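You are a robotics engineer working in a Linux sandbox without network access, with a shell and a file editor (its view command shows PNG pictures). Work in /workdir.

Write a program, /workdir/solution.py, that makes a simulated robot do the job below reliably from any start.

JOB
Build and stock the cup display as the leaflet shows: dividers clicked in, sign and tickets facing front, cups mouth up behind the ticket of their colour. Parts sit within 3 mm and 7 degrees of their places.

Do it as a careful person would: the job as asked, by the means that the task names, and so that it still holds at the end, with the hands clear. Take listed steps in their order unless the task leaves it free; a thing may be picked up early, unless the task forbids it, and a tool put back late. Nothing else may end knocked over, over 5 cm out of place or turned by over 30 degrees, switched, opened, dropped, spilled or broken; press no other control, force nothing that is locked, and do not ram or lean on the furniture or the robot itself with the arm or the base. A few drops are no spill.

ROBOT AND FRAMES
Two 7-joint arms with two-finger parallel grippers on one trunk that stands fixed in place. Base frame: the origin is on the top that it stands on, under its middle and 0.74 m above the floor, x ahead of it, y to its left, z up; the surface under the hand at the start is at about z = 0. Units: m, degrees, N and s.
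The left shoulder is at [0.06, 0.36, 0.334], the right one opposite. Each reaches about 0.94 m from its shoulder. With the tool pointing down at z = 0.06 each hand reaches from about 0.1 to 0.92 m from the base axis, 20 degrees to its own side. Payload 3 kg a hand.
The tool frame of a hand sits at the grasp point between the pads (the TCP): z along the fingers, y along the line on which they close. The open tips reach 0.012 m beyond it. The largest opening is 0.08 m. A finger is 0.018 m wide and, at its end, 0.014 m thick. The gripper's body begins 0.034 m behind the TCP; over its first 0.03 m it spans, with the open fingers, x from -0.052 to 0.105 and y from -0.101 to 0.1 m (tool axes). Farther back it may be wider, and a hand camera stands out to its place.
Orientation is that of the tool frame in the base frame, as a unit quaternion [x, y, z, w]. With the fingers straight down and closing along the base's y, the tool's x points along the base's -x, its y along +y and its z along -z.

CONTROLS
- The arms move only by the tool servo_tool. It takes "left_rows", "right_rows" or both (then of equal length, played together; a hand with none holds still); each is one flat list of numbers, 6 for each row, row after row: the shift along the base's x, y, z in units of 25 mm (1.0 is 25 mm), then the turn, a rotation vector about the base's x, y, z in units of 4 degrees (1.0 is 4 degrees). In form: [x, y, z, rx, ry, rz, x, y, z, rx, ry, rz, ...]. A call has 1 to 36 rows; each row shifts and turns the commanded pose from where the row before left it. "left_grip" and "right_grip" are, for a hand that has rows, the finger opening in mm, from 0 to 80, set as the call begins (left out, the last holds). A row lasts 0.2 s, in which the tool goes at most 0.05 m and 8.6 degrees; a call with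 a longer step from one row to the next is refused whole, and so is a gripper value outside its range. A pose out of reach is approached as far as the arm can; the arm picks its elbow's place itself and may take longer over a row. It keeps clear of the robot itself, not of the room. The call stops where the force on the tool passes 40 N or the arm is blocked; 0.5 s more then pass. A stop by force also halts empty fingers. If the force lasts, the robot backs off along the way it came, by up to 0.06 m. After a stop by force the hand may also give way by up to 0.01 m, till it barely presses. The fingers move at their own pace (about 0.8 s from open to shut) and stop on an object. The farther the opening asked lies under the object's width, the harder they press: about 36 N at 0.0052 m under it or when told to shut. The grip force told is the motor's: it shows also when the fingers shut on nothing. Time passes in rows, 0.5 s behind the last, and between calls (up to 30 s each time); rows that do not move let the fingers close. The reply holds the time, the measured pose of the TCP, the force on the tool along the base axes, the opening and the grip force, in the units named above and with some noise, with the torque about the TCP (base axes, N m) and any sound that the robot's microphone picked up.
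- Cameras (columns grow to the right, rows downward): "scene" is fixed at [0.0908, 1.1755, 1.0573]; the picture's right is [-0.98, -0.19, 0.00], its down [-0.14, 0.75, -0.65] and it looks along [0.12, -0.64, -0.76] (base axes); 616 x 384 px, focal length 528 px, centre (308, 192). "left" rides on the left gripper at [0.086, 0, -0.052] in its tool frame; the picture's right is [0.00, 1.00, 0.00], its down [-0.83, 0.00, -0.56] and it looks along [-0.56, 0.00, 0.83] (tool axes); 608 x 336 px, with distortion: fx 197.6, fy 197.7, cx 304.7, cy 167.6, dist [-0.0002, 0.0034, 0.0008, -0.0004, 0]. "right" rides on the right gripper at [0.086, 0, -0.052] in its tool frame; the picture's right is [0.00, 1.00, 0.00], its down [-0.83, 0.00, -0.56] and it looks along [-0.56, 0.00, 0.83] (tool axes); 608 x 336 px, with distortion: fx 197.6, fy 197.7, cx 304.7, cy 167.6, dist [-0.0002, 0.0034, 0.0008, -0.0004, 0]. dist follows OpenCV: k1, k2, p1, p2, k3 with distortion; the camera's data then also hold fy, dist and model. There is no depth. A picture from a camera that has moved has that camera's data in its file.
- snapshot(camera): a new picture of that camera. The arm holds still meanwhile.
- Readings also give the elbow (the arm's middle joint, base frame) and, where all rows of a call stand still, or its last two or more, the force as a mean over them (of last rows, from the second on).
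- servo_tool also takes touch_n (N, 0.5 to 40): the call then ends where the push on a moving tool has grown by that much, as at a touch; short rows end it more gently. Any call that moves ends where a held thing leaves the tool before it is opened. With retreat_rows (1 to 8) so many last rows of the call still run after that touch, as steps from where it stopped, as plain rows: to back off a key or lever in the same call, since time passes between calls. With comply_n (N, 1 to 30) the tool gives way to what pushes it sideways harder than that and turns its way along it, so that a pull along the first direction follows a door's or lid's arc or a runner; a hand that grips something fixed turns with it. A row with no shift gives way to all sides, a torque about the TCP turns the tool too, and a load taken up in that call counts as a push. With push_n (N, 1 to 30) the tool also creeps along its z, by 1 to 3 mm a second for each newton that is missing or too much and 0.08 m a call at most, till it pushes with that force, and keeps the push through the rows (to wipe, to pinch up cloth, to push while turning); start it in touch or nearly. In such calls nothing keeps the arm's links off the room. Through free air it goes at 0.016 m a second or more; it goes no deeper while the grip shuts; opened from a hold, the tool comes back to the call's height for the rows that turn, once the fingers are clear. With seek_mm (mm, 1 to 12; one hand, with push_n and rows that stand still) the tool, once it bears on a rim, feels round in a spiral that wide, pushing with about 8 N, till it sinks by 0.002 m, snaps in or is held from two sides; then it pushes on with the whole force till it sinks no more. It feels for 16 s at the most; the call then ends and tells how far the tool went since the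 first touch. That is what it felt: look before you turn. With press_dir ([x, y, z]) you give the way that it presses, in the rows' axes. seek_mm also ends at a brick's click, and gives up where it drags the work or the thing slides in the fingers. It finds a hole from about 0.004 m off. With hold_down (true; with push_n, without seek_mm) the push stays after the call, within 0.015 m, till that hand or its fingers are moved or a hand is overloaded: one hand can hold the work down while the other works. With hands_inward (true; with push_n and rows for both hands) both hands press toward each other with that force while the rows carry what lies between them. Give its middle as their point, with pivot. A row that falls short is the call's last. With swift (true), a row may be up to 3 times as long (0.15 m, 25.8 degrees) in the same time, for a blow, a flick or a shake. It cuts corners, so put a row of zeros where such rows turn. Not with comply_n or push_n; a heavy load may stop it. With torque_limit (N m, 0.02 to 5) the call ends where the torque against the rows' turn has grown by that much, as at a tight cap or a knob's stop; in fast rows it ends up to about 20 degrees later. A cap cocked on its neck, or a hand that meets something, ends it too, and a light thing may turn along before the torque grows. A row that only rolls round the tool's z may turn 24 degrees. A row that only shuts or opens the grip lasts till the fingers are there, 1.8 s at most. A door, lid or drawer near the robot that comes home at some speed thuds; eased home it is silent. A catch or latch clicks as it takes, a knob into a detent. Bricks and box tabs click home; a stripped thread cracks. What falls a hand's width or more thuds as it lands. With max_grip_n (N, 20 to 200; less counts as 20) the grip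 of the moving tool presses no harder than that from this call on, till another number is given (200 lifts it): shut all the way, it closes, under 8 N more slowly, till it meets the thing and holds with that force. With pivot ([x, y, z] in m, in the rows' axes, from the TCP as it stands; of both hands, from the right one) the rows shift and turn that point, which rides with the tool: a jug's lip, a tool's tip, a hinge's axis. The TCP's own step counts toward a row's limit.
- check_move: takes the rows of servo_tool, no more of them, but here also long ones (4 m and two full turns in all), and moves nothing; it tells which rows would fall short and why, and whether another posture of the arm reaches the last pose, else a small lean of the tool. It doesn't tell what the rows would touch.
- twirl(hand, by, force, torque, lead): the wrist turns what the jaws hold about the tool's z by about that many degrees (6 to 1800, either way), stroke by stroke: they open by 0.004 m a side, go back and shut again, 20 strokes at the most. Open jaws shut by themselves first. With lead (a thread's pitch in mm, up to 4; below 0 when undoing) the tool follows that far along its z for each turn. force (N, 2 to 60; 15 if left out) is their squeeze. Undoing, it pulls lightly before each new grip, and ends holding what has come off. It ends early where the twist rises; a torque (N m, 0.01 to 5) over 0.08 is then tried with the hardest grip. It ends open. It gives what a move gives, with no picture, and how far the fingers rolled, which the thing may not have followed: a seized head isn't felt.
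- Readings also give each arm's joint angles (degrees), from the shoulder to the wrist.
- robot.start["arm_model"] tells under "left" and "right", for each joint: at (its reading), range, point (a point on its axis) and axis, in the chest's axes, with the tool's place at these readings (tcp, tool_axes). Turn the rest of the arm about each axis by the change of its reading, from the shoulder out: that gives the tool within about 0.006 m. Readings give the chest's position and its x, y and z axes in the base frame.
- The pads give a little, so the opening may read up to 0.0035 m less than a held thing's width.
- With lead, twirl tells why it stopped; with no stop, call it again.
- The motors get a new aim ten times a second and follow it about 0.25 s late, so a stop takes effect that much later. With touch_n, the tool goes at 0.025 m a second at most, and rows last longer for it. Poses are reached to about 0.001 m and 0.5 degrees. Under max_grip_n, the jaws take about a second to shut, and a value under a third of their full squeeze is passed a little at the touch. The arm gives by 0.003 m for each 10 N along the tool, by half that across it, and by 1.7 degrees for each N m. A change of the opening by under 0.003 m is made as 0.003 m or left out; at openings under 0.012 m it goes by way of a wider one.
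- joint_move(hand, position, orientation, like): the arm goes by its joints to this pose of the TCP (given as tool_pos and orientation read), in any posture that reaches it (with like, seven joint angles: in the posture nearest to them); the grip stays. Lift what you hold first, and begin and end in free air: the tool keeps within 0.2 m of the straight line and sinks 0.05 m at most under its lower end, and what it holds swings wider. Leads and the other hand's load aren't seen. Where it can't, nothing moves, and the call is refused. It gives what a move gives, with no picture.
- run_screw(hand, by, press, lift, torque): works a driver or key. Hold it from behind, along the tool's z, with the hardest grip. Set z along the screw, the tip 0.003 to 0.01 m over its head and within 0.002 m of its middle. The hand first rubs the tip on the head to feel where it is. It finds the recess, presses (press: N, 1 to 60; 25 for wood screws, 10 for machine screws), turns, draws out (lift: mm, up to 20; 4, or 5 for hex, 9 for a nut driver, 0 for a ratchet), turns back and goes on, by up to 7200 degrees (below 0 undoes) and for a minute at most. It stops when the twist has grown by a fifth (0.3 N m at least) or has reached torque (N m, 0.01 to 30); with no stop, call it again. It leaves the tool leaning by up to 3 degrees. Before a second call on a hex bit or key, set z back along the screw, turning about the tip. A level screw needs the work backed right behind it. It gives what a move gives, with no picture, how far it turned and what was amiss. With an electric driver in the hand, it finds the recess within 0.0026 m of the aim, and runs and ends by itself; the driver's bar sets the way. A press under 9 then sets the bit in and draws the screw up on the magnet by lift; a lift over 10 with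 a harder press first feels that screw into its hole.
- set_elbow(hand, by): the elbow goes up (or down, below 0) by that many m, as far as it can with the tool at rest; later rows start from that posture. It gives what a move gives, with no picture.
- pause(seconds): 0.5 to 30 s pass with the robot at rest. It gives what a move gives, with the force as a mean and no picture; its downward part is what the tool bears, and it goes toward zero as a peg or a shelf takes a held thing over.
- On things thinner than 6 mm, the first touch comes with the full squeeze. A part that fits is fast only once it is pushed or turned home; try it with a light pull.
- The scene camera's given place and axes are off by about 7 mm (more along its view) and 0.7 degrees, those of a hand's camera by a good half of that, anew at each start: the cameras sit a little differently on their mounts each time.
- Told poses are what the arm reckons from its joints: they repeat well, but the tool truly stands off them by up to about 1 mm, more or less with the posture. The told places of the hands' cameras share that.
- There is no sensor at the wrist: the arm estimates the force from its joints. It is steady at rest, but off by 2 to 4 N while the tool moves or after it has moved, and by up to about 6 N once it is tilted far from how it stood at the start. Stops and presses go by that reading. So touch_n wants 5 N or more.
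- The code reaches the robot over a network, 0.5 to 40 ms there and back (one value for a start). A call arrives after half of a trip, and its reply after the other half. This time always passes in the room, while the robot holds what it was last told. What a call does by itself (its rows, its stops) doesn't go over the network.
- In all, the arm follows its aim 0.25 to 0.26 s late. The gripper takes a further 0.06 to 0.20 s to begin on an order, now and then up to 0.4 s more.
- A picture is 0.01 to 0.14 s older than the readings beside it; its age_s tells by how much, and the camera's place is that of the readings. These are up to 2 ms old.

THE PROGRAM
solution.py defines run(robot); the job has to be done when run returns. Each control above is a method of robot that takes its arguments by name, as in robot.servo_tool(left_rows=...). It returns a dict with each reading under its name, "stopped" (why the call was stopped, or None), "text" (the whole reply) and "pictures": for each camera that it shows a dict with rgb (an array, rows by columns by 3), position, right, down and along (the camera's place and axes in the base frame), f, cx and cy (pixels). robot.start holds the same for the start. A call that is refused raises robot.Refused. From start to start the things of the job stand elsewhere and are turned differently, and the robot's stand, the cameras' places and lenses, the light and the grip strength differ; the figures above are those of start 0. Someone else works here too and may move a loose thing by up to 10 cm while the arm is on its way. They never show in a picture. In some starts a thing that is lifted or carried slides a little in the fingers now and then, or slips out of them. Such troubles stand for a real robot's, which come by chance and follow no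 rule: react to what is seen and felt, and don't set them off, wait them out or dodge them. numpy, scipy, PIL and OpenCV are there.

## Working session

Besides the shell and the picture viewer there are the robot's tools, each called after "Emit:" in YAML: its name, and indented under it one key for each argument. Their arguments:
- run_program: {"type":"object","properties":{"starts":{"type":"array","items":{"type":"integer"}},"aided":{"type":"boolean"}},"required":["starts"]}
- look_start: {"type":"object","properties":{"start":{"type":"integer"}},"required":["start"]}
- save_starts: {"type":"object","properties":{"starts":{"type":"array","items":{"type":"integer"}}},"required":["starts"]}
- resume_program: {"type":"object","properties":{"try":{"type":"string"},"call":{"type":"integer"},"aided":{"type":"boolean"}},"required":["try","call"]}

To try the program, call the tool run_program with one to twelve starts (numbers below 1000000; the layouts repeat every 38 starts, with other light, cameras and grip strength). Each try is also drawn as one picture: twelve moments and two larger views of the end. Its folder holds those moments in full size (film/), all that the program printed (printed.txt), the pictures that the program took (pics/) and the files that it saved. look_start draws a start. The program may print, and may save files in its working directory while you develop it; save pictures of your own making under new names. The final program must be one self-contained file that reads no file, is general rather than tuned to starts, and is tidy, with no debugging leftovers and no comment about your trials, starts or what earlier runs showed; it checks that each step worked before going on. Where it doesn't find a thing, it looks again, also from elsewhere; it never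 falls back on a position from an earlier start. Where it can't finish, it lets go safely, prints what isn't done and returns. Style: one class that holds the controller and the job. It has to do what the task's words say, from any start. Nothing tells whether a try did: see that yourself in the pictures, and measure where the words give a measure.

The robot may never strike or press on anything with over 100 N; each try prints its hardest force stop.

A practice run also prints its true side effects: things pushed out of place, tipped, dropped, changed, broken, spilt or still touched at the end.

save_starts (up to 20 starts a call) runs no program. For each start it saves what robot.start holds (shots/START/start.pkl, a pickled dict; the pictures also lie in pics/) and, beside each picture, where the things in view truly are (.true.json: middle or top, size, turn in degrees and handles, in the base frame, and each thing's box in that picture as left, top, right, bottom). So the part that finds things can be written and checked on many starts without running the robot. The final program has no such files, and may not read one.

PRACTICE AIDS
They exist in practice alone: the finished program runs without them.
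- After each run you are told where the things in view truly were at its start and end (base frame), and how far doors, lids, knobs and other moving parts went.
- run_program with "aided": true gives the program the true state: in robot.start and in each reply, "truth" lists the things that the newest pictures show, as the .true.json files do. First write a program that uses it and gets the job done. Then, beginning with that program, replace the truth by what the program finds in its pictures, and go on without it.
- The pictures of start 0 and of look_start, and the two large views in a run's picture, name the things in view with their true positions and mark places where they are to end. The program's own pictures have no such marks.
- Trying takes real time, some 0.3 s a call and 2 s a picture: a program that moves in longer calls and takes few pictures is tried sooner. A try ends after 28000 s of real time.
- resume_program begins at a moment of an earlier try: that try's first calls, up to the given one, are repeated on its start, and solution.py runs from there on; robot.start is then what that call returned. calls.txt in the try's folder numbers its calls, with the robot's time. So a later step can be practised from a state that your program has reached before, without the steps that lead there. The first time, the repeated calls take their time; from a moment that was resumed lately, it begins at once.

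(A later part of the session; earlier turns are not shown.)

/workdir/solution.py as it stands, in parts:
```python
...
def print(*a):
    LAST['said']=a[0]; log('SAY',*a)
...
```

```bash
cd /workdir && for d in runs/069*; do echo == $d; grep -v "^    feel\|along" $d/log.txt | cut -c1-170 | head -30; done
```

```text
== runs/069_start170
SURVEY tray [302.  329.9] 0.00 missing [] maxerr 2.0 unmatched 0 fixtures 170 lying 0 94s 166r
[94s 167r] sign  [501.6 467.5] l w4 lean0 at[-70,0,60] op20 to [383.  329.9] side-1 c1.9
  seen sign [-0.7,0.6,0.0] y-0 t2 share 0.97
  placed sign [0.1,-2.0,0.0] y-0 t1 fit [-0.4 -1.8 -0. ] share 0.30 True 
   CHECK 1 True [384.7 329.5  81. ]
[174s 232r] sign  [384.7 329.5] r w4 lean0 at[-70,0,60] op20 to [383.  329.9] side-1 c0.8
   RESEAT
  seen sign [0.8,-1.8,0.1] y-0 t1 share 0.37
  placed sign [1.1,2.0,0.0] y-0 t1 fit [ 0.2  2.2 -0. ] share 0.56 True 
   CHECK 2 True [380.8 330.1  81. ]
SAY Not done: divider, divider, divider, divider, stop, stop, stop, red ticket, yellow ticket, green ticket, red cup, yellow cup, green cup, red cup, yellow cup, green cu
end 212.7 271 placed 1
== runs/069_start171
SURVEY tray [302.  130.4] -0.02 missing ['divider'] maxerr 2.0 unmatched 1 fixtures 85 lying 1 164s 229r
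[164s 229r] sign  [443.6 427.3] l w4 lean0 at[-70,0,60] op20 to [383.  130.4] side-1 c1.0
  seen sign [-0.4,2.0,0.2] y-0 t2 share 0.94
  placed sign [0.6,-2.0,6.0] y0 t3 fit [-0.  -2.3  6.6] share 0.15 False BAD
   CHECK 1 False [385.4 130.4  87.6]
[240s 301r] sign  [385.4 130.4] r w4 lean0 at[70,0,60] op20 to [383.  130.4] side1 c0.7
  seen sign [0.6,0.2,-0.7] y-0 t3 share 0.95
  placed sign [0.6,2.0,0.0] y0 t1 fit [ 0.2  1.  -0. ] share 0.20 True 
   CHECK 2 True [382.1 130.5  81. ]
SAY Not done: divider, divider, divider, divider, stop, stop, stop, red ticket, yellow ticket, green ticket, red cup, yellow cup, green cup, red cup, yellow cup, green cu
end 294.4 362 placed 1
== runs/069_start172
SURVEY tray [301.7 330.5] 0.06 missing [] maxerr 1.7 unmatched 1 fixtures 167 lying 0 95s 166r
[95s 167r] sign  [448.2 556.1] l w4 lean0 at[-70,0,60] op20 to [382.7 330.6] side-1 c2.1
  seen sign [-0.7,0.4,0.0] y0 t2 share 0.96
  placed sign [-0.6,-1.3,0.0] y-0 t1 fit [ 0.1 -1.6 -0. ] share 0.35 True 
   CHECK 1 True [384.3 330.7  81. ]
[179s 239r] sign  [384.3 330.7] r w4 lean0 at[-70,0,60] op20 to [382.7 330.6] side-1 c0.8
   RESEAT
  seen sign [-0.6,-1.3,0.1] y-0 t1 share 0.38
  placed sign [-0.5,1.7,0.0] y-0 t1 fit [-0.2  1.7 -0. ] share 0.28 True 
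   CHECK 2 True [381.  330.4  81. ]
SAY Not done: divider, divider, divider, divider, stop, stop, stop, red ticket, yellow ticket, green ticket, red cup, yellow cup, green cup, red cup, yellow cup, green cu
end 219.1 278 placed 1
== runs/069_start173
SURVEY tray [301.9 230.2] 0.04 missing [] maxerr 1.1 unmatched 1 fixtures 129 lying 1 91s 163r
[91s 164r] sign  [431.5 539.9] l w4 lean0 at[-70,0,60] op20 to [382.9 230.2] side-1 c1.8
  seen sign [-1.2,0.3,0.1] y-0 t2 share 0.88
  placed sign [-0.2,-1.1,0.0] y-0 t1 fit [-0.5 -1.9 -0. ] share 0.32 True 
   CHECK 1 True [384.8 229.7  81. ]
[174s 233r] sign  [384.8 229.7] r w4 lean0 at[70,0,60] op20 to [382.9 230.2] side1 c0.9
   RESEAT
  seen sign [0.6,0.8,0.0] y0 t1 share 0.97
  placed sign [-0.2,0.9,0.0] y-0 t1 fit [-0.4  1.3  0. ] share 0.27 True 
   CHECK 2 True [381.6 229.8  81. ]
SAY Not done: divider, divider, divider, divider, stop, stop, stop, red ticket, yellow ticket, green ticket, red cup, yellow cup, green cup, red cup, yellow cup, green cu
end 213.2 274 placed 1
```

```bash
cd /workdir && ./build.sh z_run.py && python - <<'EOF'
import ast,re,collections
src=open('solution.py').read(); t=ast.parse(src)
names=collections.Counter(re.findall(r'[A-Za-z_][A-Za-z_0-9]*',src))
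defs=set()
for n in ast.walk(t):
    if isinstance(n,(ast.FunctionDef,ast.ClassDef)): defs.add(n.name)
    if isinstance(n,ast.Name) and isinstance(n.ctx,ast.Store): defs.add(n.id)
    if isinstance(n,ast.alias): defs.add((n.asname or n.name).split('.')[0])
    if isinstance(n,ast.Attribute) and isinstance(n.ctx,ast.Store): defs.add(n.attr)
    if isinstance(n,ast.arg): defs.add(n.arg)
print([d for d in defs if names[d]<2])
print(max(len(l) for l in src.split('\n')), len(src.split('\n')))
print([ (i,len(l)) for i,l in enumerate(src.split('\n')) if len(l)>135])
print(re.findall(r'.*(?:open\(|truth|pickle|start \d|trial).*',src))
EOF
cat src/a_geom.py src/b_model.py
```

```text
['__init__']
135 2029
[]
[]
"""Builds and stocks the paper cup display with two arms and their hand cameras.

Poses are 4 x 4 matrices in the base frame, lengths are in metres. A flat part's own frame has
x along its length, y out of its printed face and z up.
"""
import contextlib
import copy
import functools
import itertools
from types import SimpleNamespace

import cv2
import numpy as np
from scipy import fft, ndimage
from scipy.spatial.transform import Rotation

MM = 0.001
FAR = 0.03
HANDS = ("left", "right")
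OTHER = {"left": "right", "right": "left"}


# ---------------------------------------------------------------- poses

def frame(position=(0, 0, 0), rotation=np.eye(3)):
    pose = np.eye(4)
    pose[:3, :3], pose[:3, 3] = rotation, position
    return pose


def shift(x=0.0, y=0.0, z=0.0):
    return frame((x, y, z))


def turn(axis, degrees):
    return frame(rotation=Rotation.from_euler(axis, degrees, degrees=True).as_matrix())


def planar(x, y, yaw, z=0.0):
    return shift(x, y, z) @ turn("z", yaw)


def yaw_of(pose):
    return np.degrees(np.arctan2(pose[1, 0], pose[0, 0]))


def inverse(pose):
    return frame(-pose[:3, :3].T @ pose[:3, 3], pose[:3, :3].T)


def apply(pose, points):
    return np.asarray(points) @ pose[:3, :3].T + pose[:3, 3]


def step_between(start, end):
    """The shift and the rotation vector (degrees) that lead from one pose to another."""
    spin = Rotation.from_matrix(end[:3, :3] @ start[:3, :3].T).as_rotvec(degrees=True)
    return end[:3, 3] - start[:3, 3], spin


def nudged(pose, change):
    """The pose shifted and turned (radians) along its own axes."""
    return pose @ frame(change[:3], Rotation.from_rotvec(change[3:6]).as_matrix())


def dot(a, b):
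    return (a * b).sum(-1)


def cross(a, b):
    return a[..., (1, 2, 0)] * b[..., (2, 0, 1)] - a[..., (2, 0, 1)] * b[..., (1, 2, 0)]


def norm(a):
    return np.sqrt(dot(a, a))


def unit(a):
    return a / np.maximum(norm(a), 1e-12)[..., None]


X, Y, UP = np.eye(3)
DOWN = turn("y", 180)
FLIPS = [np.eye(4), *(turn(axis, 180) for axis in "xyz")]


# ---------------------------------------------------------------- the arms

# Modified Denavit-Hartenberg rows (a, d, twist in quarter turns) of the right arm, which the left mirrors.
LINKS = ((0, 0.333, 0), (0, 0, -1), (0, 0.316, 1), (0.0825, 0, 1),
         (-0.0825, 0.384, -1), (0, 0, 1), (0.088, 0, 1), (0, 0.207, 0))
ARM_BASE = np.array([0.06, -0.36, 0.001])
MIRROR = {"right": np.ones(3), "left": np.array([1.0, -1.0, 1.0])}
HAND_MOUNT = np.radians(225)
READING_SIGN = np.array([1, 1, 1, -1, 1, -1, 1])
READING_ZERO = np.array([0, 0, 0, 0, 0, 180, 45])
JOINT_LOW = np.radians([-164, -99, -164, -174, -164, 1, -164])
JOINT_HIGH = np.radians([164, 99, 164, -6, 164, 213, 164])
JOINT_LEVER = np.array([0.8, 0.8, 0.5, 0.5, 0.25, 0.25, 0.15])
RAISED = np.radians([0, -25, 0, -115, 0, 90, 45])

# Spheres that fill the links: link, centre in its frame, radius.
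LINK_SPHERES = np.array([
    (0, 0, -.08, 0, .06), (0, 0, -.03, 0, .06), (0, 0, 0, -.12, .06), (0, 0, 0, -.17, .06),
    (0, 0, -.025, -.07, .06), (1, 0, 0, .03, .06), (1, 0, 0, .08, .06), (1, 0, -.12, 0, .06),
    (1, 0, -.17, 0, .06), (1, 0, -.07, .025, .06), (2, 0, 0, -.06, .05), (2, 0, 0, -.1, .06),
    (2, .08, .06, 0, .055), (2, .08, .02, 0, .055), (2, .04, .03, -.035, .055), (3, 0, 0, .02, .055),
    (3, 0, 0, .06, .055), (3, -.08, .095, 0, .06), (3, -.08, .06, 0, .055), (3, -.04, .035, .03, .055),
    (4, 0, .055, 0, .052), (4, 0, .075, 0, .052), (4, 0, 0, -.22, .06), (4, 0, .05, -.18, .05),
    (4, 0, .075, -.14, .035), (4, 0, .082, -.11, .033), (4, 0, .087, -.08, .033), (4, 0, .09, -.05, .035),
    (5, 0, 0, 0, .055), (5, .088, .035, 0, .05), (5, .088, -.01, 0, .05), (5, .045, 0, 0, .05),
    (6, 0, 0, .08, .048), (6, .045, .045, .083, .028)])
SPHERE_LINK = LINK_SPHERES[:, 0].astype(int)

# Spheres that fill the gripper's body, its side box and the camera: centre in the tool frame, radius.
BODY_SPHERES = np.array(
    [(0, y, z, .021) for y in np.linspace(-.081, .081, 9) for z in (-.055, -.082)]
    + [(x, y, -.044, .010) for y in np.linspace(-.088, .088, 13) for x in (-.008, .008)]
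    + [(-.040, y, z, .014) for y in np.linspace(-.034, .034, 5) for z in (-.049, -.066)]
    + [(x, y, -.045, .006) for x in (-.014, .014) for y in (-.096, .096)]
    + [(-.048, y, -.043, .005) for y in (-.039, .039)]
    + [(.090, y, -.058, .021) for y in (-.004, .004)]
    + [(0, 0, -.09, .033), (.04, 0, -.077, .012), (.06, 0, -.069, .012)])
WRIST_SPHERE = np.array([(0, 0, -.12, .01)])

# Spheres that fill one finger, measured from its pad.
FINGER_SPHERES = np.array(
    [(x, y, .008, .004) for x in (-.005, .005) for y in (.004, .010)]
    + [(x, y, z, r) for x in (-.002, .002) for y, z, r in (
        (.007, .002, .007), (.007, -.004, .007), (.0105, -.014, .008), (.014, -.022, .009), (.018, -.03, .01))])


def hand_spheres(opening):
    finger = FINGER_SPHERES + (0, opening / 2, 0, 0)
    return np.vstack([BODY_SPHERES, finger, finger * (1, -1, 1, 1)])


LINK_OFFSETS = np.array([turn("x", 90 * twist) @ shift(a, 0, d) for a, d, twist in LINKS])


def link_frames(hand, joints):
    """Axes and origins of the seven links and the tool for each row of joint angles."""
    angles = np.c_[np.atleast_2d(joints), np.full(np.size(joints) // 7, -HAND_MOUNT)].T[..., None]
    cos, sin, mirror = np.cos(angles), np.sin(angles), MIRROR[hand]
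    poses = np.repeat(LINK_OFFSETS[:, None], angles.shape[1], 1)
    x, y = LINK_OFFSETS[:, None, :, 0], LINK_OFFSETS[:, None, :, 1]
    poses[..., 0], poses[..., 1] = cos * x + sin * y, cos * y - sin * x
    for link in range(1, 8):
        poses[link] = poses[link - 1] @ poses[link]
    poses = poses.swapaxes(0, 1)
    axes = poses[..., :3, :3] * mirror[:, None]
    axes[:, -1] *= mirror
    return axes, (poses[..., :3, 3] + ARM_BASE) * mirror


def tool_pose(hand, joints):
    axes, origins = link_frames(hand, joints)
    return frame(origins[0, -1], axes[0, -1])


def arm_spheres(hand, joints, on_tool):
    """Centres (posture, sphere, 3) and radii of the links' spheres and of those riding on the tool."""
    axes, origins = link_frames(hand, joints)
    links = origins[:, SPHERE_LINK] + np.einsum("nkij,kj->nki", axes[:, SPHERE_LINK], LINK_SPHERES[:, 1:4])
    riding = origins[:, -1:] + on_tool[:, :3] @ axes[:, -1].transpose(0, 2, 1)
    return np.concatenate([links, riding], 1), np.r_[LINK_SPHERES[:, 4], on_tool[:, 3]]


def tool_track(hand, way):
    """The places that the tool passes when the joints go straight from each posture to the next."""
    return link_frames(hand, np.linspace(way[:-1], way[1:], 13, axis=1).reshape(-1, 7))[1][:, -1]


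def detour(hand, way):
    """How far the tool strays from the straight line between the first and the last of some postures."""
    track = tool_track(hand, way)
    line = np.linspace(track[0], track[-1], 40)
    return norm(track[:, None] - line).min(1).max()


def limit_gap(joints):
    return np.minimum(joints - JOINT_LOW, JOINT_HIGH - joints).min(-1)


def postures(hand, pose, count=140):
    """Joint angles that reach the tool pose, solved in closed form for a range of last joint angles."""
    mirror = MIRROR[hand]
    position, axes = pose[:3, 3] * mirror, pose[:3, :3] * mirror[:, None] * mirror
    q7 = np.linspace(JOINT_LOW[6], JOINT_HIGH[6], count)
    roll = (q7 - HAND_MOUNT)[:, None]
    x6, y6 = np.cos(roll) * axes[:, 0] - np.sin(roll) * axes[:, 1], -axes[:, 2]
    y5 = -cross(x6, y6)
    to_shoulder = ARM_BASE + (0, 0, 0.333) - position - 0.207 * y6 + 0.088 * x6
    upper, fore = np.hypot(0.316, 0.0825), np.hypot(0.384, 0.0825)
    along_x, along_y = dot(to_shoulder, x6), dot(to_shoulder, y6)
    with np.errstate(invalid="ignore"):
        q4 = np.arccos((upper ** 2 + fore ** 2 - dot(to_shoulder, to_shoulder)) / (2 * upper * fore))
        q4 -= np.pi + np.arctan2(0.0825, 0.316) + np.arctan2(0.0825, 0.384)
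        c4, s4 = np.cos(q4), np.sin(q4)
        side = np.sign(0.0825 - 0.0825 * c4 - 0.316 * s4)
        spread = np.arccos((0.0825 * s4 - 0.316 * c4 - 0.384) / np.hypot(along_x, along_y))
    found = []
    for wrist, shoulder in itertools.product((1, -1), repeat=2):
        q6 = (np.arctan2(along_x, along_y) + wrist * spread + 0.5) % (2 * np.pi) - 0.5
        c6, s6 = np.cos(q6)[:, None], np.sin(q6)[:, None]
        x5, z5 = c6 * x6 - s6 * y6, s6 * x6 + c6 * y6
        q5 = np.arctan2(-dot(to_shoulder, y5) * side, dot(to_shoulder, x5) * side)
        x4 = np.cos(q5)[:, None] * x5 - np.sin(q5)[:, None] * y5
        x3, z3 = c4[:, None] * x4 - s4[:, None] * z5, s4[:, None] * x4 + c4[:, None] * z5
        q2 = shoulder * np.arccos(np.clip(z3[:, 2], -1, 1))
        q1 = np.arctan2(shoulder * z3[:, 1], shoulder * z3[:, 0])
        z2 = np.stack([-np.sin(q1), np.cos(q1), 0 * q1], 1)
        q3 = np.arctan2(dot(x3, z2), dot(x3, cross(z2, z3)))
        found.append(np.stack([q1, q2, q3, q4, q5, q6, q7], 1))
    found = np.vstack(found)
    return found[limit_gap(found) > 0.02]


def follow(hand, joints, goal, steps=2):
    """Where each posture ends when its tool goes straight to the goal, and whether it gets there."""
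    joints = np.array(joints, ndmin=2)
    sign = MIRROR[hand][1]
    for left in [*range(steps, 0, -1), 1, 1]:
        axes, origins = link_frames(hand, joints)
        spin = cross(axes[:, -1].swapaxes(1, 2), goal[:3, :3].T).sum(1) / 2
        error = np.hstack([goal[:3, 3] - origins[:, -1], 0.3 * spin])
        pivots = sign * axes[:, :7, :, 2]
        jacobian = np.concatenate([cross(pivots, origins[:, -1:] - origins[:, :7]), 0.3 * pivots], 2)
        damped = jacobian.transpose(0, 2, 1) @ jacobian + 1e-4 * np.eye(6)
        joints = joints + (jacobian @ np.linalg.solve(damped, error[..., None] / left))[..., 0]
    return joints, norm(error) < 0.5 * MM


# ---------------------------------------------------------------- distances

def solid(pose, half, rounding=0.0):
    """A box whose upright edges may be rounded, as one row of numbers that ends with its bounds."""
    extent = np.abs(pose[:3, :3]) @ half
    return np.r_[inverse(pose)[:3].ravel(), half, rounding, pose[:3, 3] - extent, pose[:3, 3] + extent]


def post(x, y, bottom, top, radius):
    return solid(shift(x, y, (bottom + top) / 2), (radius, radius, (top - bottom) / 2), radius)


def solid_gaps(centres, radii, solids):
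    """The gap between each sphere and the nearest solid, up to FAR."""
    solids, flat = np.asarray(solids), centres.reshape(-1, 3)
    sizes = np.broadcast_to(radii, centres.shape[:-1]).ravel()
    near = np.ones((len(flat), len(solids)), bool)
    for axis in range(3):
        along = flat[:, axis, None]
        near &= (along + (sizes + FAR)[:, None] > solids[:, 16 + axis])
        near &= (along - (sizes + FAR)[:, None] < solids[:, 19 + axis])
    sphere, which = np.nonzero(near)
    rows = solids[which]
    to_local, rounding = rows[:, :12].reshape(-1, 3, 4), rows[:, 15]
    local = np.einsum("nij,nj->ni", to_local[..., :3], flat[sphere]) + to_local[..., 3]
    x, y, z = (np.abs(local) - rows[:, 12:15]).T
    x, y = x + rounding, y + rounding
    level = np.hypot(np.maximum(x, 0), np.maximum(y, 0)) + np.minimum(np.maximum(x, y), 0) - rounding
    distance = np.hypot(np.maximum(level, 0), np.maximum(z, 0)) + np.minimum(np.maximum(level, z), 0)
    gaps = np.full(len(flat), FAR)
    np.minimum.at(gaps, sphere, distance - sizes[sphere])
    return gaps.reshape(centres.shape[:-1])


def sphere_gaps(centres, radii, others, other_radii):
    """The least gap between two sets of spheres, for each posture."""
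    centres, others = centres.astype(np.float32), others.astype(np.float32)
    squares = dot(centres, centres)[..., None] + dot(others, others)[..., None, :]
    squares -= 2 * centres @ np.swapaxes(others, -1, -2)
    gaps = np.sqrt(np.maximum(squares, 0)) - (radii[:, None] + other_radii).astype(np.float32)
    return gaps.min((-1, -2), initial=FAR)


# ---------------------------------------------------------------- the room and the kit

TABLE = solid(shift(0.4, 0, -0.5), (2, 2, 0.5))
WALLS = [solid(shift(1.33, 0, 0), (0.5, 2, 2)), solid(shift(-0.95, 0, 0), (0.5, 2, 2)),
         solid(shift(0, 1.5, 0), (2, 0.45, 2)), solid(shift(0, -1.5, 0), (2, 0.45, 2))]
BENCH, WITHIN_REACH = ((0.05, -0.6), (0.66, 0.9)), np.array([0.38, 0, 0])
NOT_YET_SEEN = [solid(shift(0.4, 0, 0), (2, 2, 0.16)), solid(shift(1.08, 0, 0), (0.5, 2, 0.28))]
LOW_THINGS = solid(shift(0.4, 0, 0), (2, 2, 0.055))
# The arms' feet and the mast between them, with the berth that the arms keep from them.
ROBOT_SOLIDS = np.array(
    [post(0.06, y, -0.1, 0.16, 0.104) for y in (-0.36, 0.36)]
    + [solid(shift(-0.03, y, 0), (0.09, 0.12, 0.145), 0.03) for y in (-0.36, 0.36)]
    + [post(0, 0, -0.1, 0.07, 0.053), solid(shift(-0.016, 0, 0.087), (0.099, 0.032, 0.023)),
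       solid(shift(0, 0, 0.1) @ turn("y", -12.5) @ shift(z=0.5), (0.03, 0.03, 0.5), 0.03)])
ARM_MARGIN = 0.015
TRAVEL_MARGIN = 0.015

SIZE = {"divider": np.array([140, 4, 46]) * MM, "stop": np.array([52, 5, 50]) * MM,
        "ticket": np.array([52, 5, 36]) * MM, "sign": np.array([220, 4, 150]) * MM,
        "cup": np.array([58, 58, 60]) * MM}
SEAT, SLOT_DEPTH = 6 * MM, 13 * MM
LANES = {"red": 70 * MM, "yellow": 0.0, "green": -70 * MM}
DIVIDER_ROWS = np.array([-105, -35, 35, 105]) * MM
SLOT_ROW = {"ticket": -98 * MM, "stop": -76 * MM, "sign": 81 * MM}
CUP_ROWS = (-35 * MM, 35 * MM)
KIT = {"divider": 4, "stop": 3, "ticket": 3, "cup": 6, "sign": 1}
RACK_SLOTS = {kind: [shift(x * MM, y * MM, 5 * MM + SIZE[kind][2] / 2) for x in (-68, 0, 68)]
              for kind, y in (("ticket", 24), ("stop", -24))}
LIFT = {"divider": 0.07, "stop": 0.06, "ticket": 0.06, "cup": 0.08, "sign": 0.08}
REST_HEIGHT = {"divider": 4 * MM, "stop": 2.5 * MM, "ticket": 2.5 * MM}
CUP_ON_ITS_SIDE = shift(z=24.3 * MM) @ turn("y", 82.3)
USUAL_TILTS = {"divider": (7, 25), "stop": (18,), "ticket": (18,), "cup": (35,), "sign": (4,)}
BACK_OFF = 0.07
LEAN_ON = 3 * MM  # left upright, the sign might fall back in its wide slot, so its top is taken this far to the front
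SAG = 0.9 / MM  # degrees by which a part held by its edges swings down, for its distance from the pads
ENTRY_PITCH = {"divider": 6.5, "stop": 6.5, "ticket": 6.5, "sign": 4.5}
RIM_TOUCH = {"divider": 8 * MM, "stop": 4 * MM, "ticket": 4 * MM, "sign": 4 * MM}
PROBES = np.array([0, 1.2, -1.2, 2.4, -2.4, 0.6, -0.6, 1.8, -1.8]) * MM
WAGS = np.array([0, 1.4, -1.4, 2.4, -2.4]) * MM
TOLERANCE = {"cup": 1.8 * MM, "ticket": 5 * MM, "sign": 2.6 * MM}
REVIEW_AFTER = {"cup": 2.3 * MM, "sign": 3 * MM}
ATTEMPTS = 8

# What each kind of thing fills, as boxes in its own frame: centre, half size and rounding in mm.
SHAPES = {
    "divider": [((0, 0, 0), (70, 2, 23), 0), ((0, 0, -17), (70, 6, 6), 0)],
    "stop": [((0, 0, 0), (26, 2.5, 25), 0)],
    "ticket": [((0, 0, 0), (26, 2.5, 18), 0)],
    "sign": [((0, 0, 0), (110, 2, 75), 0)],
    "cup": [((0, 0, 0), (29, 29, 30), 29)],
    "tray": [((0, 0, 3), (75, 123, 3), 0), ((-88.5, 0, 10), (18.5, 123, 10), 0),
             ((81.5, 0, 10), (11.5, 123, 10), 0)],
    "rack": [((0, 0, 9), (104, 42, 9), 0)],
    "holder": [((0, 0, 9), (121, 25, 9), 0)],
}


def thing(kind, pose, colour=None, stand=None):
    return SimpleNamespace(kind=kind, pose=pose, colour=colour, place=None, stand=stand, home=pose, inspected=False)


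def places_in(tray):
    """Where the leaflet puts each part, in the order of its steps."""
    spots = [("divider", None, 0, y, 0) for y in DIVIDER_ROWS]
    spots += [("stop", None, SLOT_ROW["stop"], y, 90) for y in LANES.values()]
    spots += [("ticket", colour, SLOT_ROW["ticket"], y, 90) for colour, y in LANES.items()]
    spots += [("cup", colour, x, y, 0) for x in CUP_ROWS for colour, y in LANES.items()]
    spots += [("sign", None, SLOT_ROW["sign"], 0, 90)]
    return [SimpleNamespace(kind=kind, colour=colour, lane=y, slotted=kind != "cup", item=None,
                            pose=tray @ planar(x, y, yaw, SEAT + SIZE[kind][2] / 2))
            for kind, colour, x, y, yaw in spots]


def pitched(kind, side, along, across, sink, pitch, wag=0.0):
    """A part's pose in the frame of its place, one lower corner leading and `sink` below the slot's lip."""
    corner = SIZE[kind] / 2 * (side, 0, -1)
    return (frame(corner + (side * along, across, SLOT_DEPTH)) @ turn("y", side * pitch)
            @ shift(z=-sink) @ turn("z", np.degrees(wag / SIZE[kind][0])) @ frame(-corner))


def slot_offsets(kind, side, pose):
    """The `along`, `across` and `sink` of a pitched pose."""
    corner = SIZE[kind] / 2 * (side, 0, -1)
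    offset = apply(pose, corner) - corner
    sink = (SLOT_DEPTH - offset[2]) / pose[2, 2]
    crossing = offset + sink * pose[:3, 2]
    return side * crossing[0], crossing[1], sink


def solids_of(item):
    return [solid(item.pose @ frame(np.array(centre) * MM), np.array(half) * MM, rounding * MM)
            for centre, half, rounding in SHAPES[item.kind]]


def leaflet_solid(foot):
    return solid(foot @ turn("x", 28) @ shift(0, -0.08, 0.155), (0.22, 0.085, 0.16))


def part_spheres(kind, pose):
    """Spheres that fill a part."""
    if kind == "rack":
        grid = [(x, y, 0.012) for x in np.linspace(-0.095, 0.095, 15) for y in (-0.033, 0.033)]
        return np.c_[apply(pose, grid), np.full(len(grid), 0.011)]
    if kind == "cup":
        return np.c_[apply(pose, [(0, 0, -0.006), (0, 0, 0.012)]), (0.03, 0.032)]
    length, _, height = SIZE[kind] / 2 - 5 * MM
    xs, zs = (np.linspace(-half, half, int(half / 0.011) + 2) for half in (length, height))
    grid = [(x, 0, z) for x in xs for z in zs]
    return np.c_[apply(pose, grid), np.full(len(grid), 7 * MM)]


CAMERA = shift(0.086, 0, -0.052) @ turn("y", -34.2) @ turn("z", 90)
```

```bash
cd /workdir && cat src/c_grasp.py src/e_motion.py
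```

```text
# ---------------------------------------------------------------- grasps

def grasp(pose, width, spare, cost, sides=(1, -1), drop=0.0, release=8 * MM, force=200, shut=0.0, sag=0.0):
    """A tool pose in the part's frame. Either of `sides` may lead into a slot, to be let go `drop` above its seat."""
    return SimpleNamespace(pose=pose, width=width, opening=width + spare, release=width + release,
                           cost=cost, sides=sides, drop=drop, force=force, shut=shut, sag=sag)


def held_spheres(kind, hold, pose):
    """Spheres that fill a part at a pose in the tool frame, and the room into which it may swing between the pads."""
    return np.vstack([part_spheres(kind, turn("y", angle) @ pose) for angle in {0, hold.sag}])


def usable(kind, holds):
    """The grasps in which the gripper's body keeps off the part, cheapest first."""
    body = solids_of(thing(kind, np.eye(4)))
    return sorted((hold for hold in holds
                   if solid_gaps(apply(hold.pose, BODY_SPHERES[:, :3]), BODY_SPHERES[:, 3], body).min() > 4 * MM),
                  key=lambda hold: hold.cost)


@functools.cache
def grasps_from_above(kind):
    """Grasps of an upright part. Long parts are taken near one end, so that they do not pivot on their leading corner."""
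    length, thickness, height = SIZE[kind]
    found = []
    if kind == "cup":
        for lean, heading, depth, flip in itertools.product((0, 15, -15, 30, -30), range(15, 360, 30), (7, 0), (0, 180)):
            wall = turn("z", heading) @ shift(0, 27 * MM, height / 2 - 1 * MM) @ turn("x", -8) @ shift(z=-depth * MM)
            pose = wall @ turn("y", lean) @ turn("z", flip) @ DOWN
            found.append(grasp(pose, 3 * MM, 10 * MM, abs(lean) / 25 + 0.8 * (depth < 7), release=10 * MM, force=20))
        return usable(kind, found)
    depths = {"divider": (9, 2), "stop": (7,), "ticket": (5,), "sign": (15,)}[kind]
    offsets = {"divider": (25, 15, 40), "sign": (70, 55)}.get(kind, (0, 12))
    for lean, offset, side, depth, spare, flip in itertools.product(
            (0, 12, -12, 24, -24, 36, -36), offsets, (1, -1), depths, (16, 9), (0, 180)):
        if offset or side > 0:
            pose = shift(side * offset * MM, 0, height / 2 - depth * MM) @ turn("y", lean) @ turn("z", flip)
            cost = abs(lean) / 40 + 0.6 * offsets.index(offset) + 0.8 * (depth < depths[0]) + 0.5 * (spare < 16)
            found.append(grasp(pose @ DOWN, thickness, spare * MM, cost, (side,) if offsets[0] else (1, -1)))
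    if kind in ("stop", "ticket"):
        for lean, offset, above, spare, flip in itertools.product(
                (0, 10, -10, 15, -15, 20, -20, 25, -25, 30, -30, 35, -35), (0, 4, -4), (-1, 2.5), (12, 2), (90, -90)):
            pose = shift(0, offset * MM, height / 2 + above * MM) @ turn("x", lean) @ turn("z", flip)
            cost = 0.4 + abs(lean) / 40 + abs(offset) / 8 + 0.5 * (above > 0) + 0.2 * (spare < 12)
            found.append(grasp(pose @ DOWN, length, spare * MM, cost, drop=6 * MM, release=3 * MM, force=30))
    return usable(kind, found)


def grasps_when_fallen(item):
    """Grasps of a flat part that lies on its face, by two edges, level with the lower. One that leans lets the part swing."""
    length, thickness, height = SIZE[item.kind]
    ways = [(2, offset * MM * X) for offset in (0, 15, -15, 30, -30, 42, -42) if abs(offset) * MM < length / 2 - 9 * MM]
    ways += [(0, offset * MM * UP) for offset in (0, 9, -9) if length < 0.07]
    found = []
    for (axis, spot), lean, spare, flip in itertools.product(ways, (0, 10, -10), (14, 7), (0, 180)):
        width, slope = SIZE[item.kind][axis], abs(item.pose[2, axis])
        x, y, z = apply(item.pose, spot)
        z += 14.5 * MM * np.cos(np.radians(lean)) + 9 * MM * np.sin(np.radians(abs(lean)))
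        z -= max(REST_HEIGHT[item.kind], slope * width / 2)
        tool = planar(x, y, yaw_of(item.pose) + 90 * (axis == 0), z) @ turn("y", lean) @ turn("z", flip) @ DOWN
        cost, sag = 50 * norm(spot) + 3 * bool(lean) + (spare < 14), -SAG * (inverse(tool) @ item.pose)[0, 3]
        if slope < 0.42:
            found.append(grasp(inverse(item.pose) @ tool, width, spare * MM, cost, sag=sag))
    return usable(item.kind, found)


def grasps_when_tipped(cup):
    """Grasps of a cup on its side, round its body or by its ends. Shut fingers would crush it, so they squeeze only a little."""
    x, y, z = cup.pose[:3, 2]
    level, found = inverse(cup.pose) @ frame(cup.pose[:3, 3]) @ turn("z", np.degrees(np.arctan2(y, x))), []
    for along, above, lean, spare, flip in itertools.product((-6, -17, 6), (2, 8), (0, 15, -15), (16, 8), (0, 180)):
        width = (50.4 + 0.27 * along) * MM
        pose = shift(z=along * MM) @ level @ turn("y", lean) @ shift(z=above * MM) @ turn("z", flip)
        cost = abs(along + 6) / 20 + 0.5 * (above > 2) + abs(lean) / 30 + 0.5 * (spare < 16)
        found.append(grasp(pose @ DOWN, width, spare * MM, cost, force=20, shut=width - 6 * MM))
    for lean, spare, flip in itertools.product((0, 25, -25), (16, 8), (90, -90)):
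        pose = level @ turn("y", -np.degrees(np.arcsin(z))) @ turn("x", lean) @ shift(z=21 * MM) @ turn("z", flip)
        found.append(grasp(pose @ DOWN, 0.06, spare * MM, 2 + abs(lean) / 50 + 0.5 * (spare < 16), force=20, shut=0.053))
    return usable("cup", found)


def fingertip_on(end, hold):
    """The tool pose, turned as in the grasp, at which one shut finger rests on the middle of a divider's top."""
    axes = (end @ hold.pose)[:3, :3]
    tip = (np.clip(-0.05 * axes[2, 0], -9 * MM, 9 * MM), 7 * MM, 12 * MM)
    return frame(apply(end, SIZE["divider"] / 2 * UP) - axes @ tip, axes)


def alike(kind, pose):
    """The poses in which a part looks the same."""
    return [pose @ turn("z", angle) for angle in range(0, 360, 30)] if kind == "cup" else [pose]


def upright(item):
    return item.pose[2, 2] > 0.7


@functools.cache
def grasps_in_the_air(kind):
    """Grasps of a part that the other hand holds. It may have swung there, so the wider the fingers open the better."""
    openings = (0.024,) if kind == "cup" else (0.078, 0.062, 0.048, 0.034)
    found = [SimpleNamespace(**{**vars(hold), "opening": opening, "cost": hold.cost + 30 * (0.078 - opening)})
             for hold in grasps_from_above(kind) for opening in openings
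             if opening > hold.width + 20 * MM and hold.opening > hold.width + 9.5 * MM]
    return sorted(found, key=lambda hold: hold.cost)


def hands_apart(first, second):
    """Whether one hand can come to its grasp and the other can leave its own without their touching."""
    def swept(hold, opening, backs):
        spheres = hand_spheres(opening)
        spheres[:len(BODY_SPHERES), 3] += 5 * MM
        return (np.vstack([apply(hold.pose @ shift(z=-back), spheres[:, :3]) for back in backs]),
                np.tile(spheres[:, 3], len(backs)))

    backs = (0, 0.015, 0.035)
    return min(sphere_gaps(*swept(first, first.width, (0,)), *swept(second, second.opening, backs)),
               sphere_gaps(*swept(first, first.opening, backs), *swept(second, second.width, (0,)))) > 5 * MM


def sidesteps(first, second):
    """How far to the side the taking fingers come in, at the first go and the second, to allow for a part that has sagged."""
    if first.shut:
        return [np.eye(4)]
    away = np.sign(first.pose[:3, 2] @ second.pose[:3, 1])
    sagged = inverse(second.pose) @ first.pose @ turn("y", first.sag / 2) @ inverse(first.pose) @ second.pose
    usual = np.clip(away * sagged[1, 3], 0, second.opening / 2 - 9 * MM)
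    return [shift(y=away * aside) for aside in (usual, usual + 22 * MM)]


def meeting_poses(giver, first, second, y):
    """Poses of a part in the air at which both tools point down and toward each other: low and near y to begin with."""
    giving, taking = first.pose[:3, 2], second.pose[:3, 2]
    toward = (0, -1 if giver == "left" else 1, 0)
    facing = Rotation.align_vectors([toward, (0, 0, -1)], [unit(giving - taking), unit(giving + taking + 1e-3)])[0]
    spots = [(np.clip(y, -0.25, 0.25), 0.17), (np.clip(y, -0.15, 0.15), 0.24), (0, 0.36)]
    for (y, z), swing, heading in itertools.product(spots, (20, -10, 50), (0, 30, -30)):
        yield planar(0.38, y, heading, z) @ turn("y", -swing) @ frame(rotation=facing.as_matrix())

class CupDisplay:
    """The controller and the job."""

    def __init__(self, robot):
        self.robot = robot
        self.now = robot.start
        self.aim = {hand: self.tool(hand) for hand in HANDS}
        self.load = dict.fromkeys(HANDS)
        self.mounts = dict.fromkeys(HANDS, CAMERA)
        self.tray = self.rack = self.at_work = None
        self.things, self.lost, self.leads, self.places, self.shunned, self.known = [], [], [], [], [], {}
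        self.snapped = self.just_looked = self.fumbled = False
        self.last_goal, self.berth = None, 0.0
        self.fixtures = [TABLE, *WALLS, *NOT_YET_SEEN]
        self.random = np.random.default_rng(0)

    # ------------------------------------------------------------ readings

    def tool(self, hand):
        return frame(self.now[f"{hand}_tool_pos"], Rotation.from_quat(self.now[f"{hand}_orientation"]).as_matrix())

    def joints(self, hand):
        return np.radians(READING_SIGN * np.array(self.now[f"{hand}_joint angles"]) + READING_ZERO)

    def opening(self, hand):
        return self.now[f"{hand}_width"]

    # ------------------------------------------------------------ short straight moves

    def servo(self, hand, *poses, pace=0.03, rest=0, opening=None, **options):
        """Leads the tool through the poses at `pace` metres a row. False if it was stopped on the way."""
        rows, last = [], self.aim[hand]
        for pose in poses:
            move, spin = step_between(last, pose)
            count = int(np.ceil(max(norm(move) / pace, norm(spin) / min(8, 400 * pace), 1)))
            rows += [np.r_[move / 0.025, spin / 4] / count] * count
            last = pose
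        rows += [np.zeros(6)] * rest
        if opening is not None:
            options[f"{hand}_grip"] = float(np.clip(opening / MM, 0, 80))
        for first in range(0, len(rows), 36):
            options[f"{hand}_rows"] = np.concatenate(rows[first:first + 36]).tolist()
            self.now = self.robot.servo_tool(**options)
            self.snapped |= any(line.startswith("heard") and "snap" in line for line in self.now["text"].splitlines())
            if self.now["stopped"] or "out of reach" in self.now["text"]:
                self.berth = min(self.berth + 2 * MM * ("robot's body" in self.now["text"]), 8 * MM)
                self.aim[hand] = self.tool(hand)
                return False
        self.aim[hand] = self.tool(hand) if "push_n" in options else last
        return True

    def set_opening(self, hand, opening, **options):
        """Moves the fingers and waits for them. A small change, which they would leave out, goes by way of a wider one."""
        if 0 < opening < 0.07 and 0.5 * MM < abs(self.opening(hand) - opening) < 3.5 * MM and not self.load[hand]:
            self.set_opening(hand, opening + 8 * MM)
        self.servo(hand, rest=1, opening=opening, **options)
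        for _ in range(4):
            before = self.opening(hand)
            if opening > 0 and abs(before - opening) < 1.5 * MM:
                return
            self.servo(hand, rest=1)
            if abs(self.opening(hand) - before) < 0.3 * MM:
                return

    # ------------------------------------------------------------ keeping clear

    def solids(self, without=()):
        held = [load.item for load in self.load.values() if load]
        standing = [item for item in self.things if not any(item is other for other in (*without, *held))]
        stray_sign = [post(*spot, 0, 0.17, 0.125) for kind, spot in self.leads if kind == "sign"]
        return self.fixtures + stray_sign + [row for item in standing for row in solids_of(item)]

    def on_tool(self, hand):
        load = self.load[hand]
        spheres = hand_spheres(self.opening(hand))
        return np.vstack([spheres, held_spheres(load.item.kind, load.hold, load.pose)]) if load else spheres

    def slack(self, hand, joints, on_tool, solids, margin, other_joints=None):
        """How much more room each posture has than it needs."""
        centres, radii = arm_spheres(hand, joints, on_tool)
        other = OTHER[hand]
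        others, other_radii = arm_spheres(
            other, self.joints(other) if other_joints is None else other_joints, self.on_tool(other))
        low, high = centres.min((0, 1)) - 0.16, centres.max((0, 1)) + 0.16
        near = ((others[0] > low) & (others[0] < high)).all(1)
        shoulder, forearm, riding = slice(0, 10), slice(22, 28), slice(len(LINK_SPHERES), None)
        margins = np.r_[np.full(len(LINK_SPHERES), ARM_MARGIN), np.full(len(on_tool), margin)]
        free, sizes = centres[:, 10:], radii[10:]
        return np.min([
            (solid_gaps(free, sizes, solids) - margins[10:]).min(1),
            solid_gaps(free, sizes, ROBOT_SOLIDS).min(1) - self.berth,
            sphere_gaps(centres, radii, others[0, near], other_radii[near]) - ARM_MARGIN,
            sphere_gaps(centres[:, 22:], radii[22:], centres[:, shoulder], radii[shoulder]) - ARM_MARGIN,
            sphere_gaps(centres[:, riding], radii[riding], centres[:, forearm], radii[forearm]) - ARM_MARGIN], 0)

    def posture_for(self, hand, poses, on_tool, solids, margin, other_joints=None):
        """The easiest posture at the last pose from which the tool can go straight along the poses."""
        joints = postures(hand, poses[0])
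        joints = joints[(limit_gap(joints) > 0.05) & (joints[:, 3] < -0.7)]
        cost = (0.25 * joints[:, 2] ** 2 + 0.15 * joints[:, 4] ** 2 + 2 * np.exp(-limit_gap(joints) / 0.15)
                + 0.15 * np.abs(joints - self.joints(hand)) @ JOINT_LEVER)
        order = np.argsort(cost)
        for batch in (order[:8:2], order[8::max(1, len(order) // 24)]):
            kept, price = joints[batch], cost[batch]
            for index, pose in enumerate(poses):
                if len(kept) and index:
                    kept, arrived = follow(hand, kept, pose)
                    good = arrived & (limit_gap(kept) > 0.04) & (kept[:, 3] < -0.65)
                    kept, price = kept[good], price[good]
                if len(kept):
                    slack = self.slack(hand, kept, on_tool, solids, margin, other_joints)
                    kept, price = kept[slack > 0], (price + 0.3 * np.exp(-np.abs(slack) / 0.005))[slack > 0]
            if len(kept):
                return SimpleNamespace(joints=kept[price.argmin()], cost=price.min())
        return None

    # ------------------------------------------------------------ long moves

    def route(self, hand, goal, direct=False):
        """Postures that lead to the goal through free air. A direct one is sought with the tool near the straight line."""
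        start, on_tool, solids = self.joints(hand), self.on_tool(hand), self.solids() + [LOW_THINGS]
        ends = np.array([start, goal])
        tight = np.minimum(self.slack(hand, ends, on_tool, solids, TRAVEL_MARGIN), 0) - 2 * MM

        def length(a, b):
            return np.abs(a - b) @ JOINT_LEVER

        def roomy(joints):
            needed = np.minimum((tight + 0.05 * length(joints[:, None], ends)).min(1), 0)
            return self.slack(hand, joints, on_tool, solids, TRAVEL_MARGIN) >= needed

        def advance(origin, target):
            """The last free posture on the straight way to the target."""
            way = np.linspace(origin, target, int(length(origin, target) / 0.03) + 2)
            for first in range(1, len(way), 16):
                free = roomy(way[first:first + 16])
                if not free.all():
                    return way[max(first + free.argmin() - 2, 0)]
            return target

        def grow(tree, target):
            """Extends a tree of ways toward the target and returns the new way."""
            nearest = tree[length(np.array([way[-1] for way in tree]), target).argmin()]
            end = advance(nearest[-1], target)
            if length(end, nearest[-1]) < 1e-6:
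                return nearest
            middle = (nearest[-1] + end) / 2
            tree += [nearest + [middle], nearest + [middle, end]]
            return tree[-1]

        def straightened(way):
            last = next(k for k in range(len(way) - 1, 0, -1) if k == 1 or advance(way[0], way[k]) is way[k]
                        and not (direct and detour(hand, [way[0], way[k]]) > detour(hand, way[:k + 1])))
            return [way[last]] + (straightened(way[last:]) if last < len(way) - 1 else [])

        trees = [[start]], [[goal]]
        for attempt in range(1 if direct else 0, 500):
            side = attempt % 2
            if attempt == 0:
                target = start
            elif direct and attempt < 40:
                share = self.random.uniform(0.2, 0.8)
                target = start + share * (goal - start) + self.random.normal(0, 0.1 + attempt / 100, 7)
                via = shift(self.random.uniform(0, 0.1), 0, self.random.uniform(0, 0.1))
                via[:3, 3] += (1 - share, share) @ link_frames(hand, ends)[1][:, -1]
                target = follow(hand, target, frame(via[:3, 3], tool_pose(hand, target)[:3, :3]), 8)[0][0]
            elif attempt < 7:
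                rise = shift(0.02 * ((attempt - 1) // 2), 0, 0.07 * ((attempt + 1) // 2))
                target = follow(hand, ends[side], rise @ tool_pose(hand, ends[side]), 6)[0][0]
            else:
                blend = self.random.dirichlet((0.5, 0.5, 0.5)) @ [start, goal, RAISED]
                target = blend + self.random.normal(0, min(0.2 + attempt / 150, 0.9), 7)
            way = grow(trees[side], np.clip(target, JOINT_LOW + 0.04, JOINT_HIGH - 0.04) if attempt else start)
            back = grow(trees[1 - side], way[-1])
            if length(way[-1], back[-1]) < 1e-6:
                whole = way + back[-2::-1]
                return straightened(whole[::-1] if side else whole)
        raise RuntimeError(f"no free way for the {hand} arm")

    def short_route(self, hand, goal):
        """Of several routes, the one that keeps a load nearest to the straight line, and so low over the bench."""
        start, routes = self.joints(hand), [self.route(hand, goal)]
        with contextlib.suppress(RuntimeError):
            while self.load[hand] and len(routes) < 12 and detour(hand, [start, *routes[-1]]) > 0.1 + 0.01 * len(routes):
                routes.append(self.route(hand, goal, len(routes)))
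        return min(routes, key=lambda way: detour(hand, [start, *way]))

    def joint_step(self, hand, start, goal):
        """One straight move in the joints, cut in two where it would swing wide or is refused."""
        pose = tool_pose(hand, goal)
        track = tool_track(hand, [start, goal])
        if (norm(track - np.linspace(track[0], track[-1], len(track))).max() < 0.12
                and track[:, 2].min() > min(track[0, 2], track[-1, 2]) - 0.03):
            with contextlib.suppress(self.robot.Refused):
                self.now = self.robot.joint_move(
                    hand=hand, position=pose[:3, 3].tolist(),
                    orientation=Rotation.from_matrix(pose[:3, :3]).as_quat().tolist(),
                    like=((np.degrees(goal) - READING_ZERO) * READING_SIGN).tolist())
                return self.check_arrival(hand, pose)
        if np.abs(goal - start).max() < 0.15:
            self.servo(hand, pose)
            return self.check_arrival(hand, pose)
        self.joint_step(hand, start, (start + goal) / 2)
        self.joint_step(hand, (start + goal) / 2, goal)

    def check_arrival(self, hand, pose):
        arrived = not self.now["stopped"] and norm(self.tool(hand)[:3, 3] - pose[:3, 3]) < 4 * MM
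        self.aim[hand] = pose if arrived else self.tool(hand)
        if not arrived:
            self.check_load(hand)
            raise RuntimeError(f"the {hand} arm was stopped on its way")

    def travel(self, hand, goal):
        self.last_goal = hand, tool_pose(hand, goal)
        if np.abs(goal - self.joints(hand)).max() > 0.02:
            for joints in self.short_route(hand, goal):
                self.joint_step(hand, self.joints(hand), joints)

    def park(self, hand):
        if np.abs(RAISED - self.joints(hand)).max() > 0.1:
            self.travel(hand, RAISED)

    def go_to(self, hand, pose):
        """Takes the tool to a pose in free air. False if no posture reaches it."""
        on_tool = self.on_tool(hand) if self.load[hand] else hand_spheres(0.08)
        found = self.posture_for(hand, [pose], on_tool, self.solids() + [LOW_THINGS], TRAVEL_MARGIN, RAISED)
        if found:
            self.park(OTHER[hand])
            try:
                self.travel(hand, found.joints)
            except RuntimeError:
                return False
        return bool(found)
```

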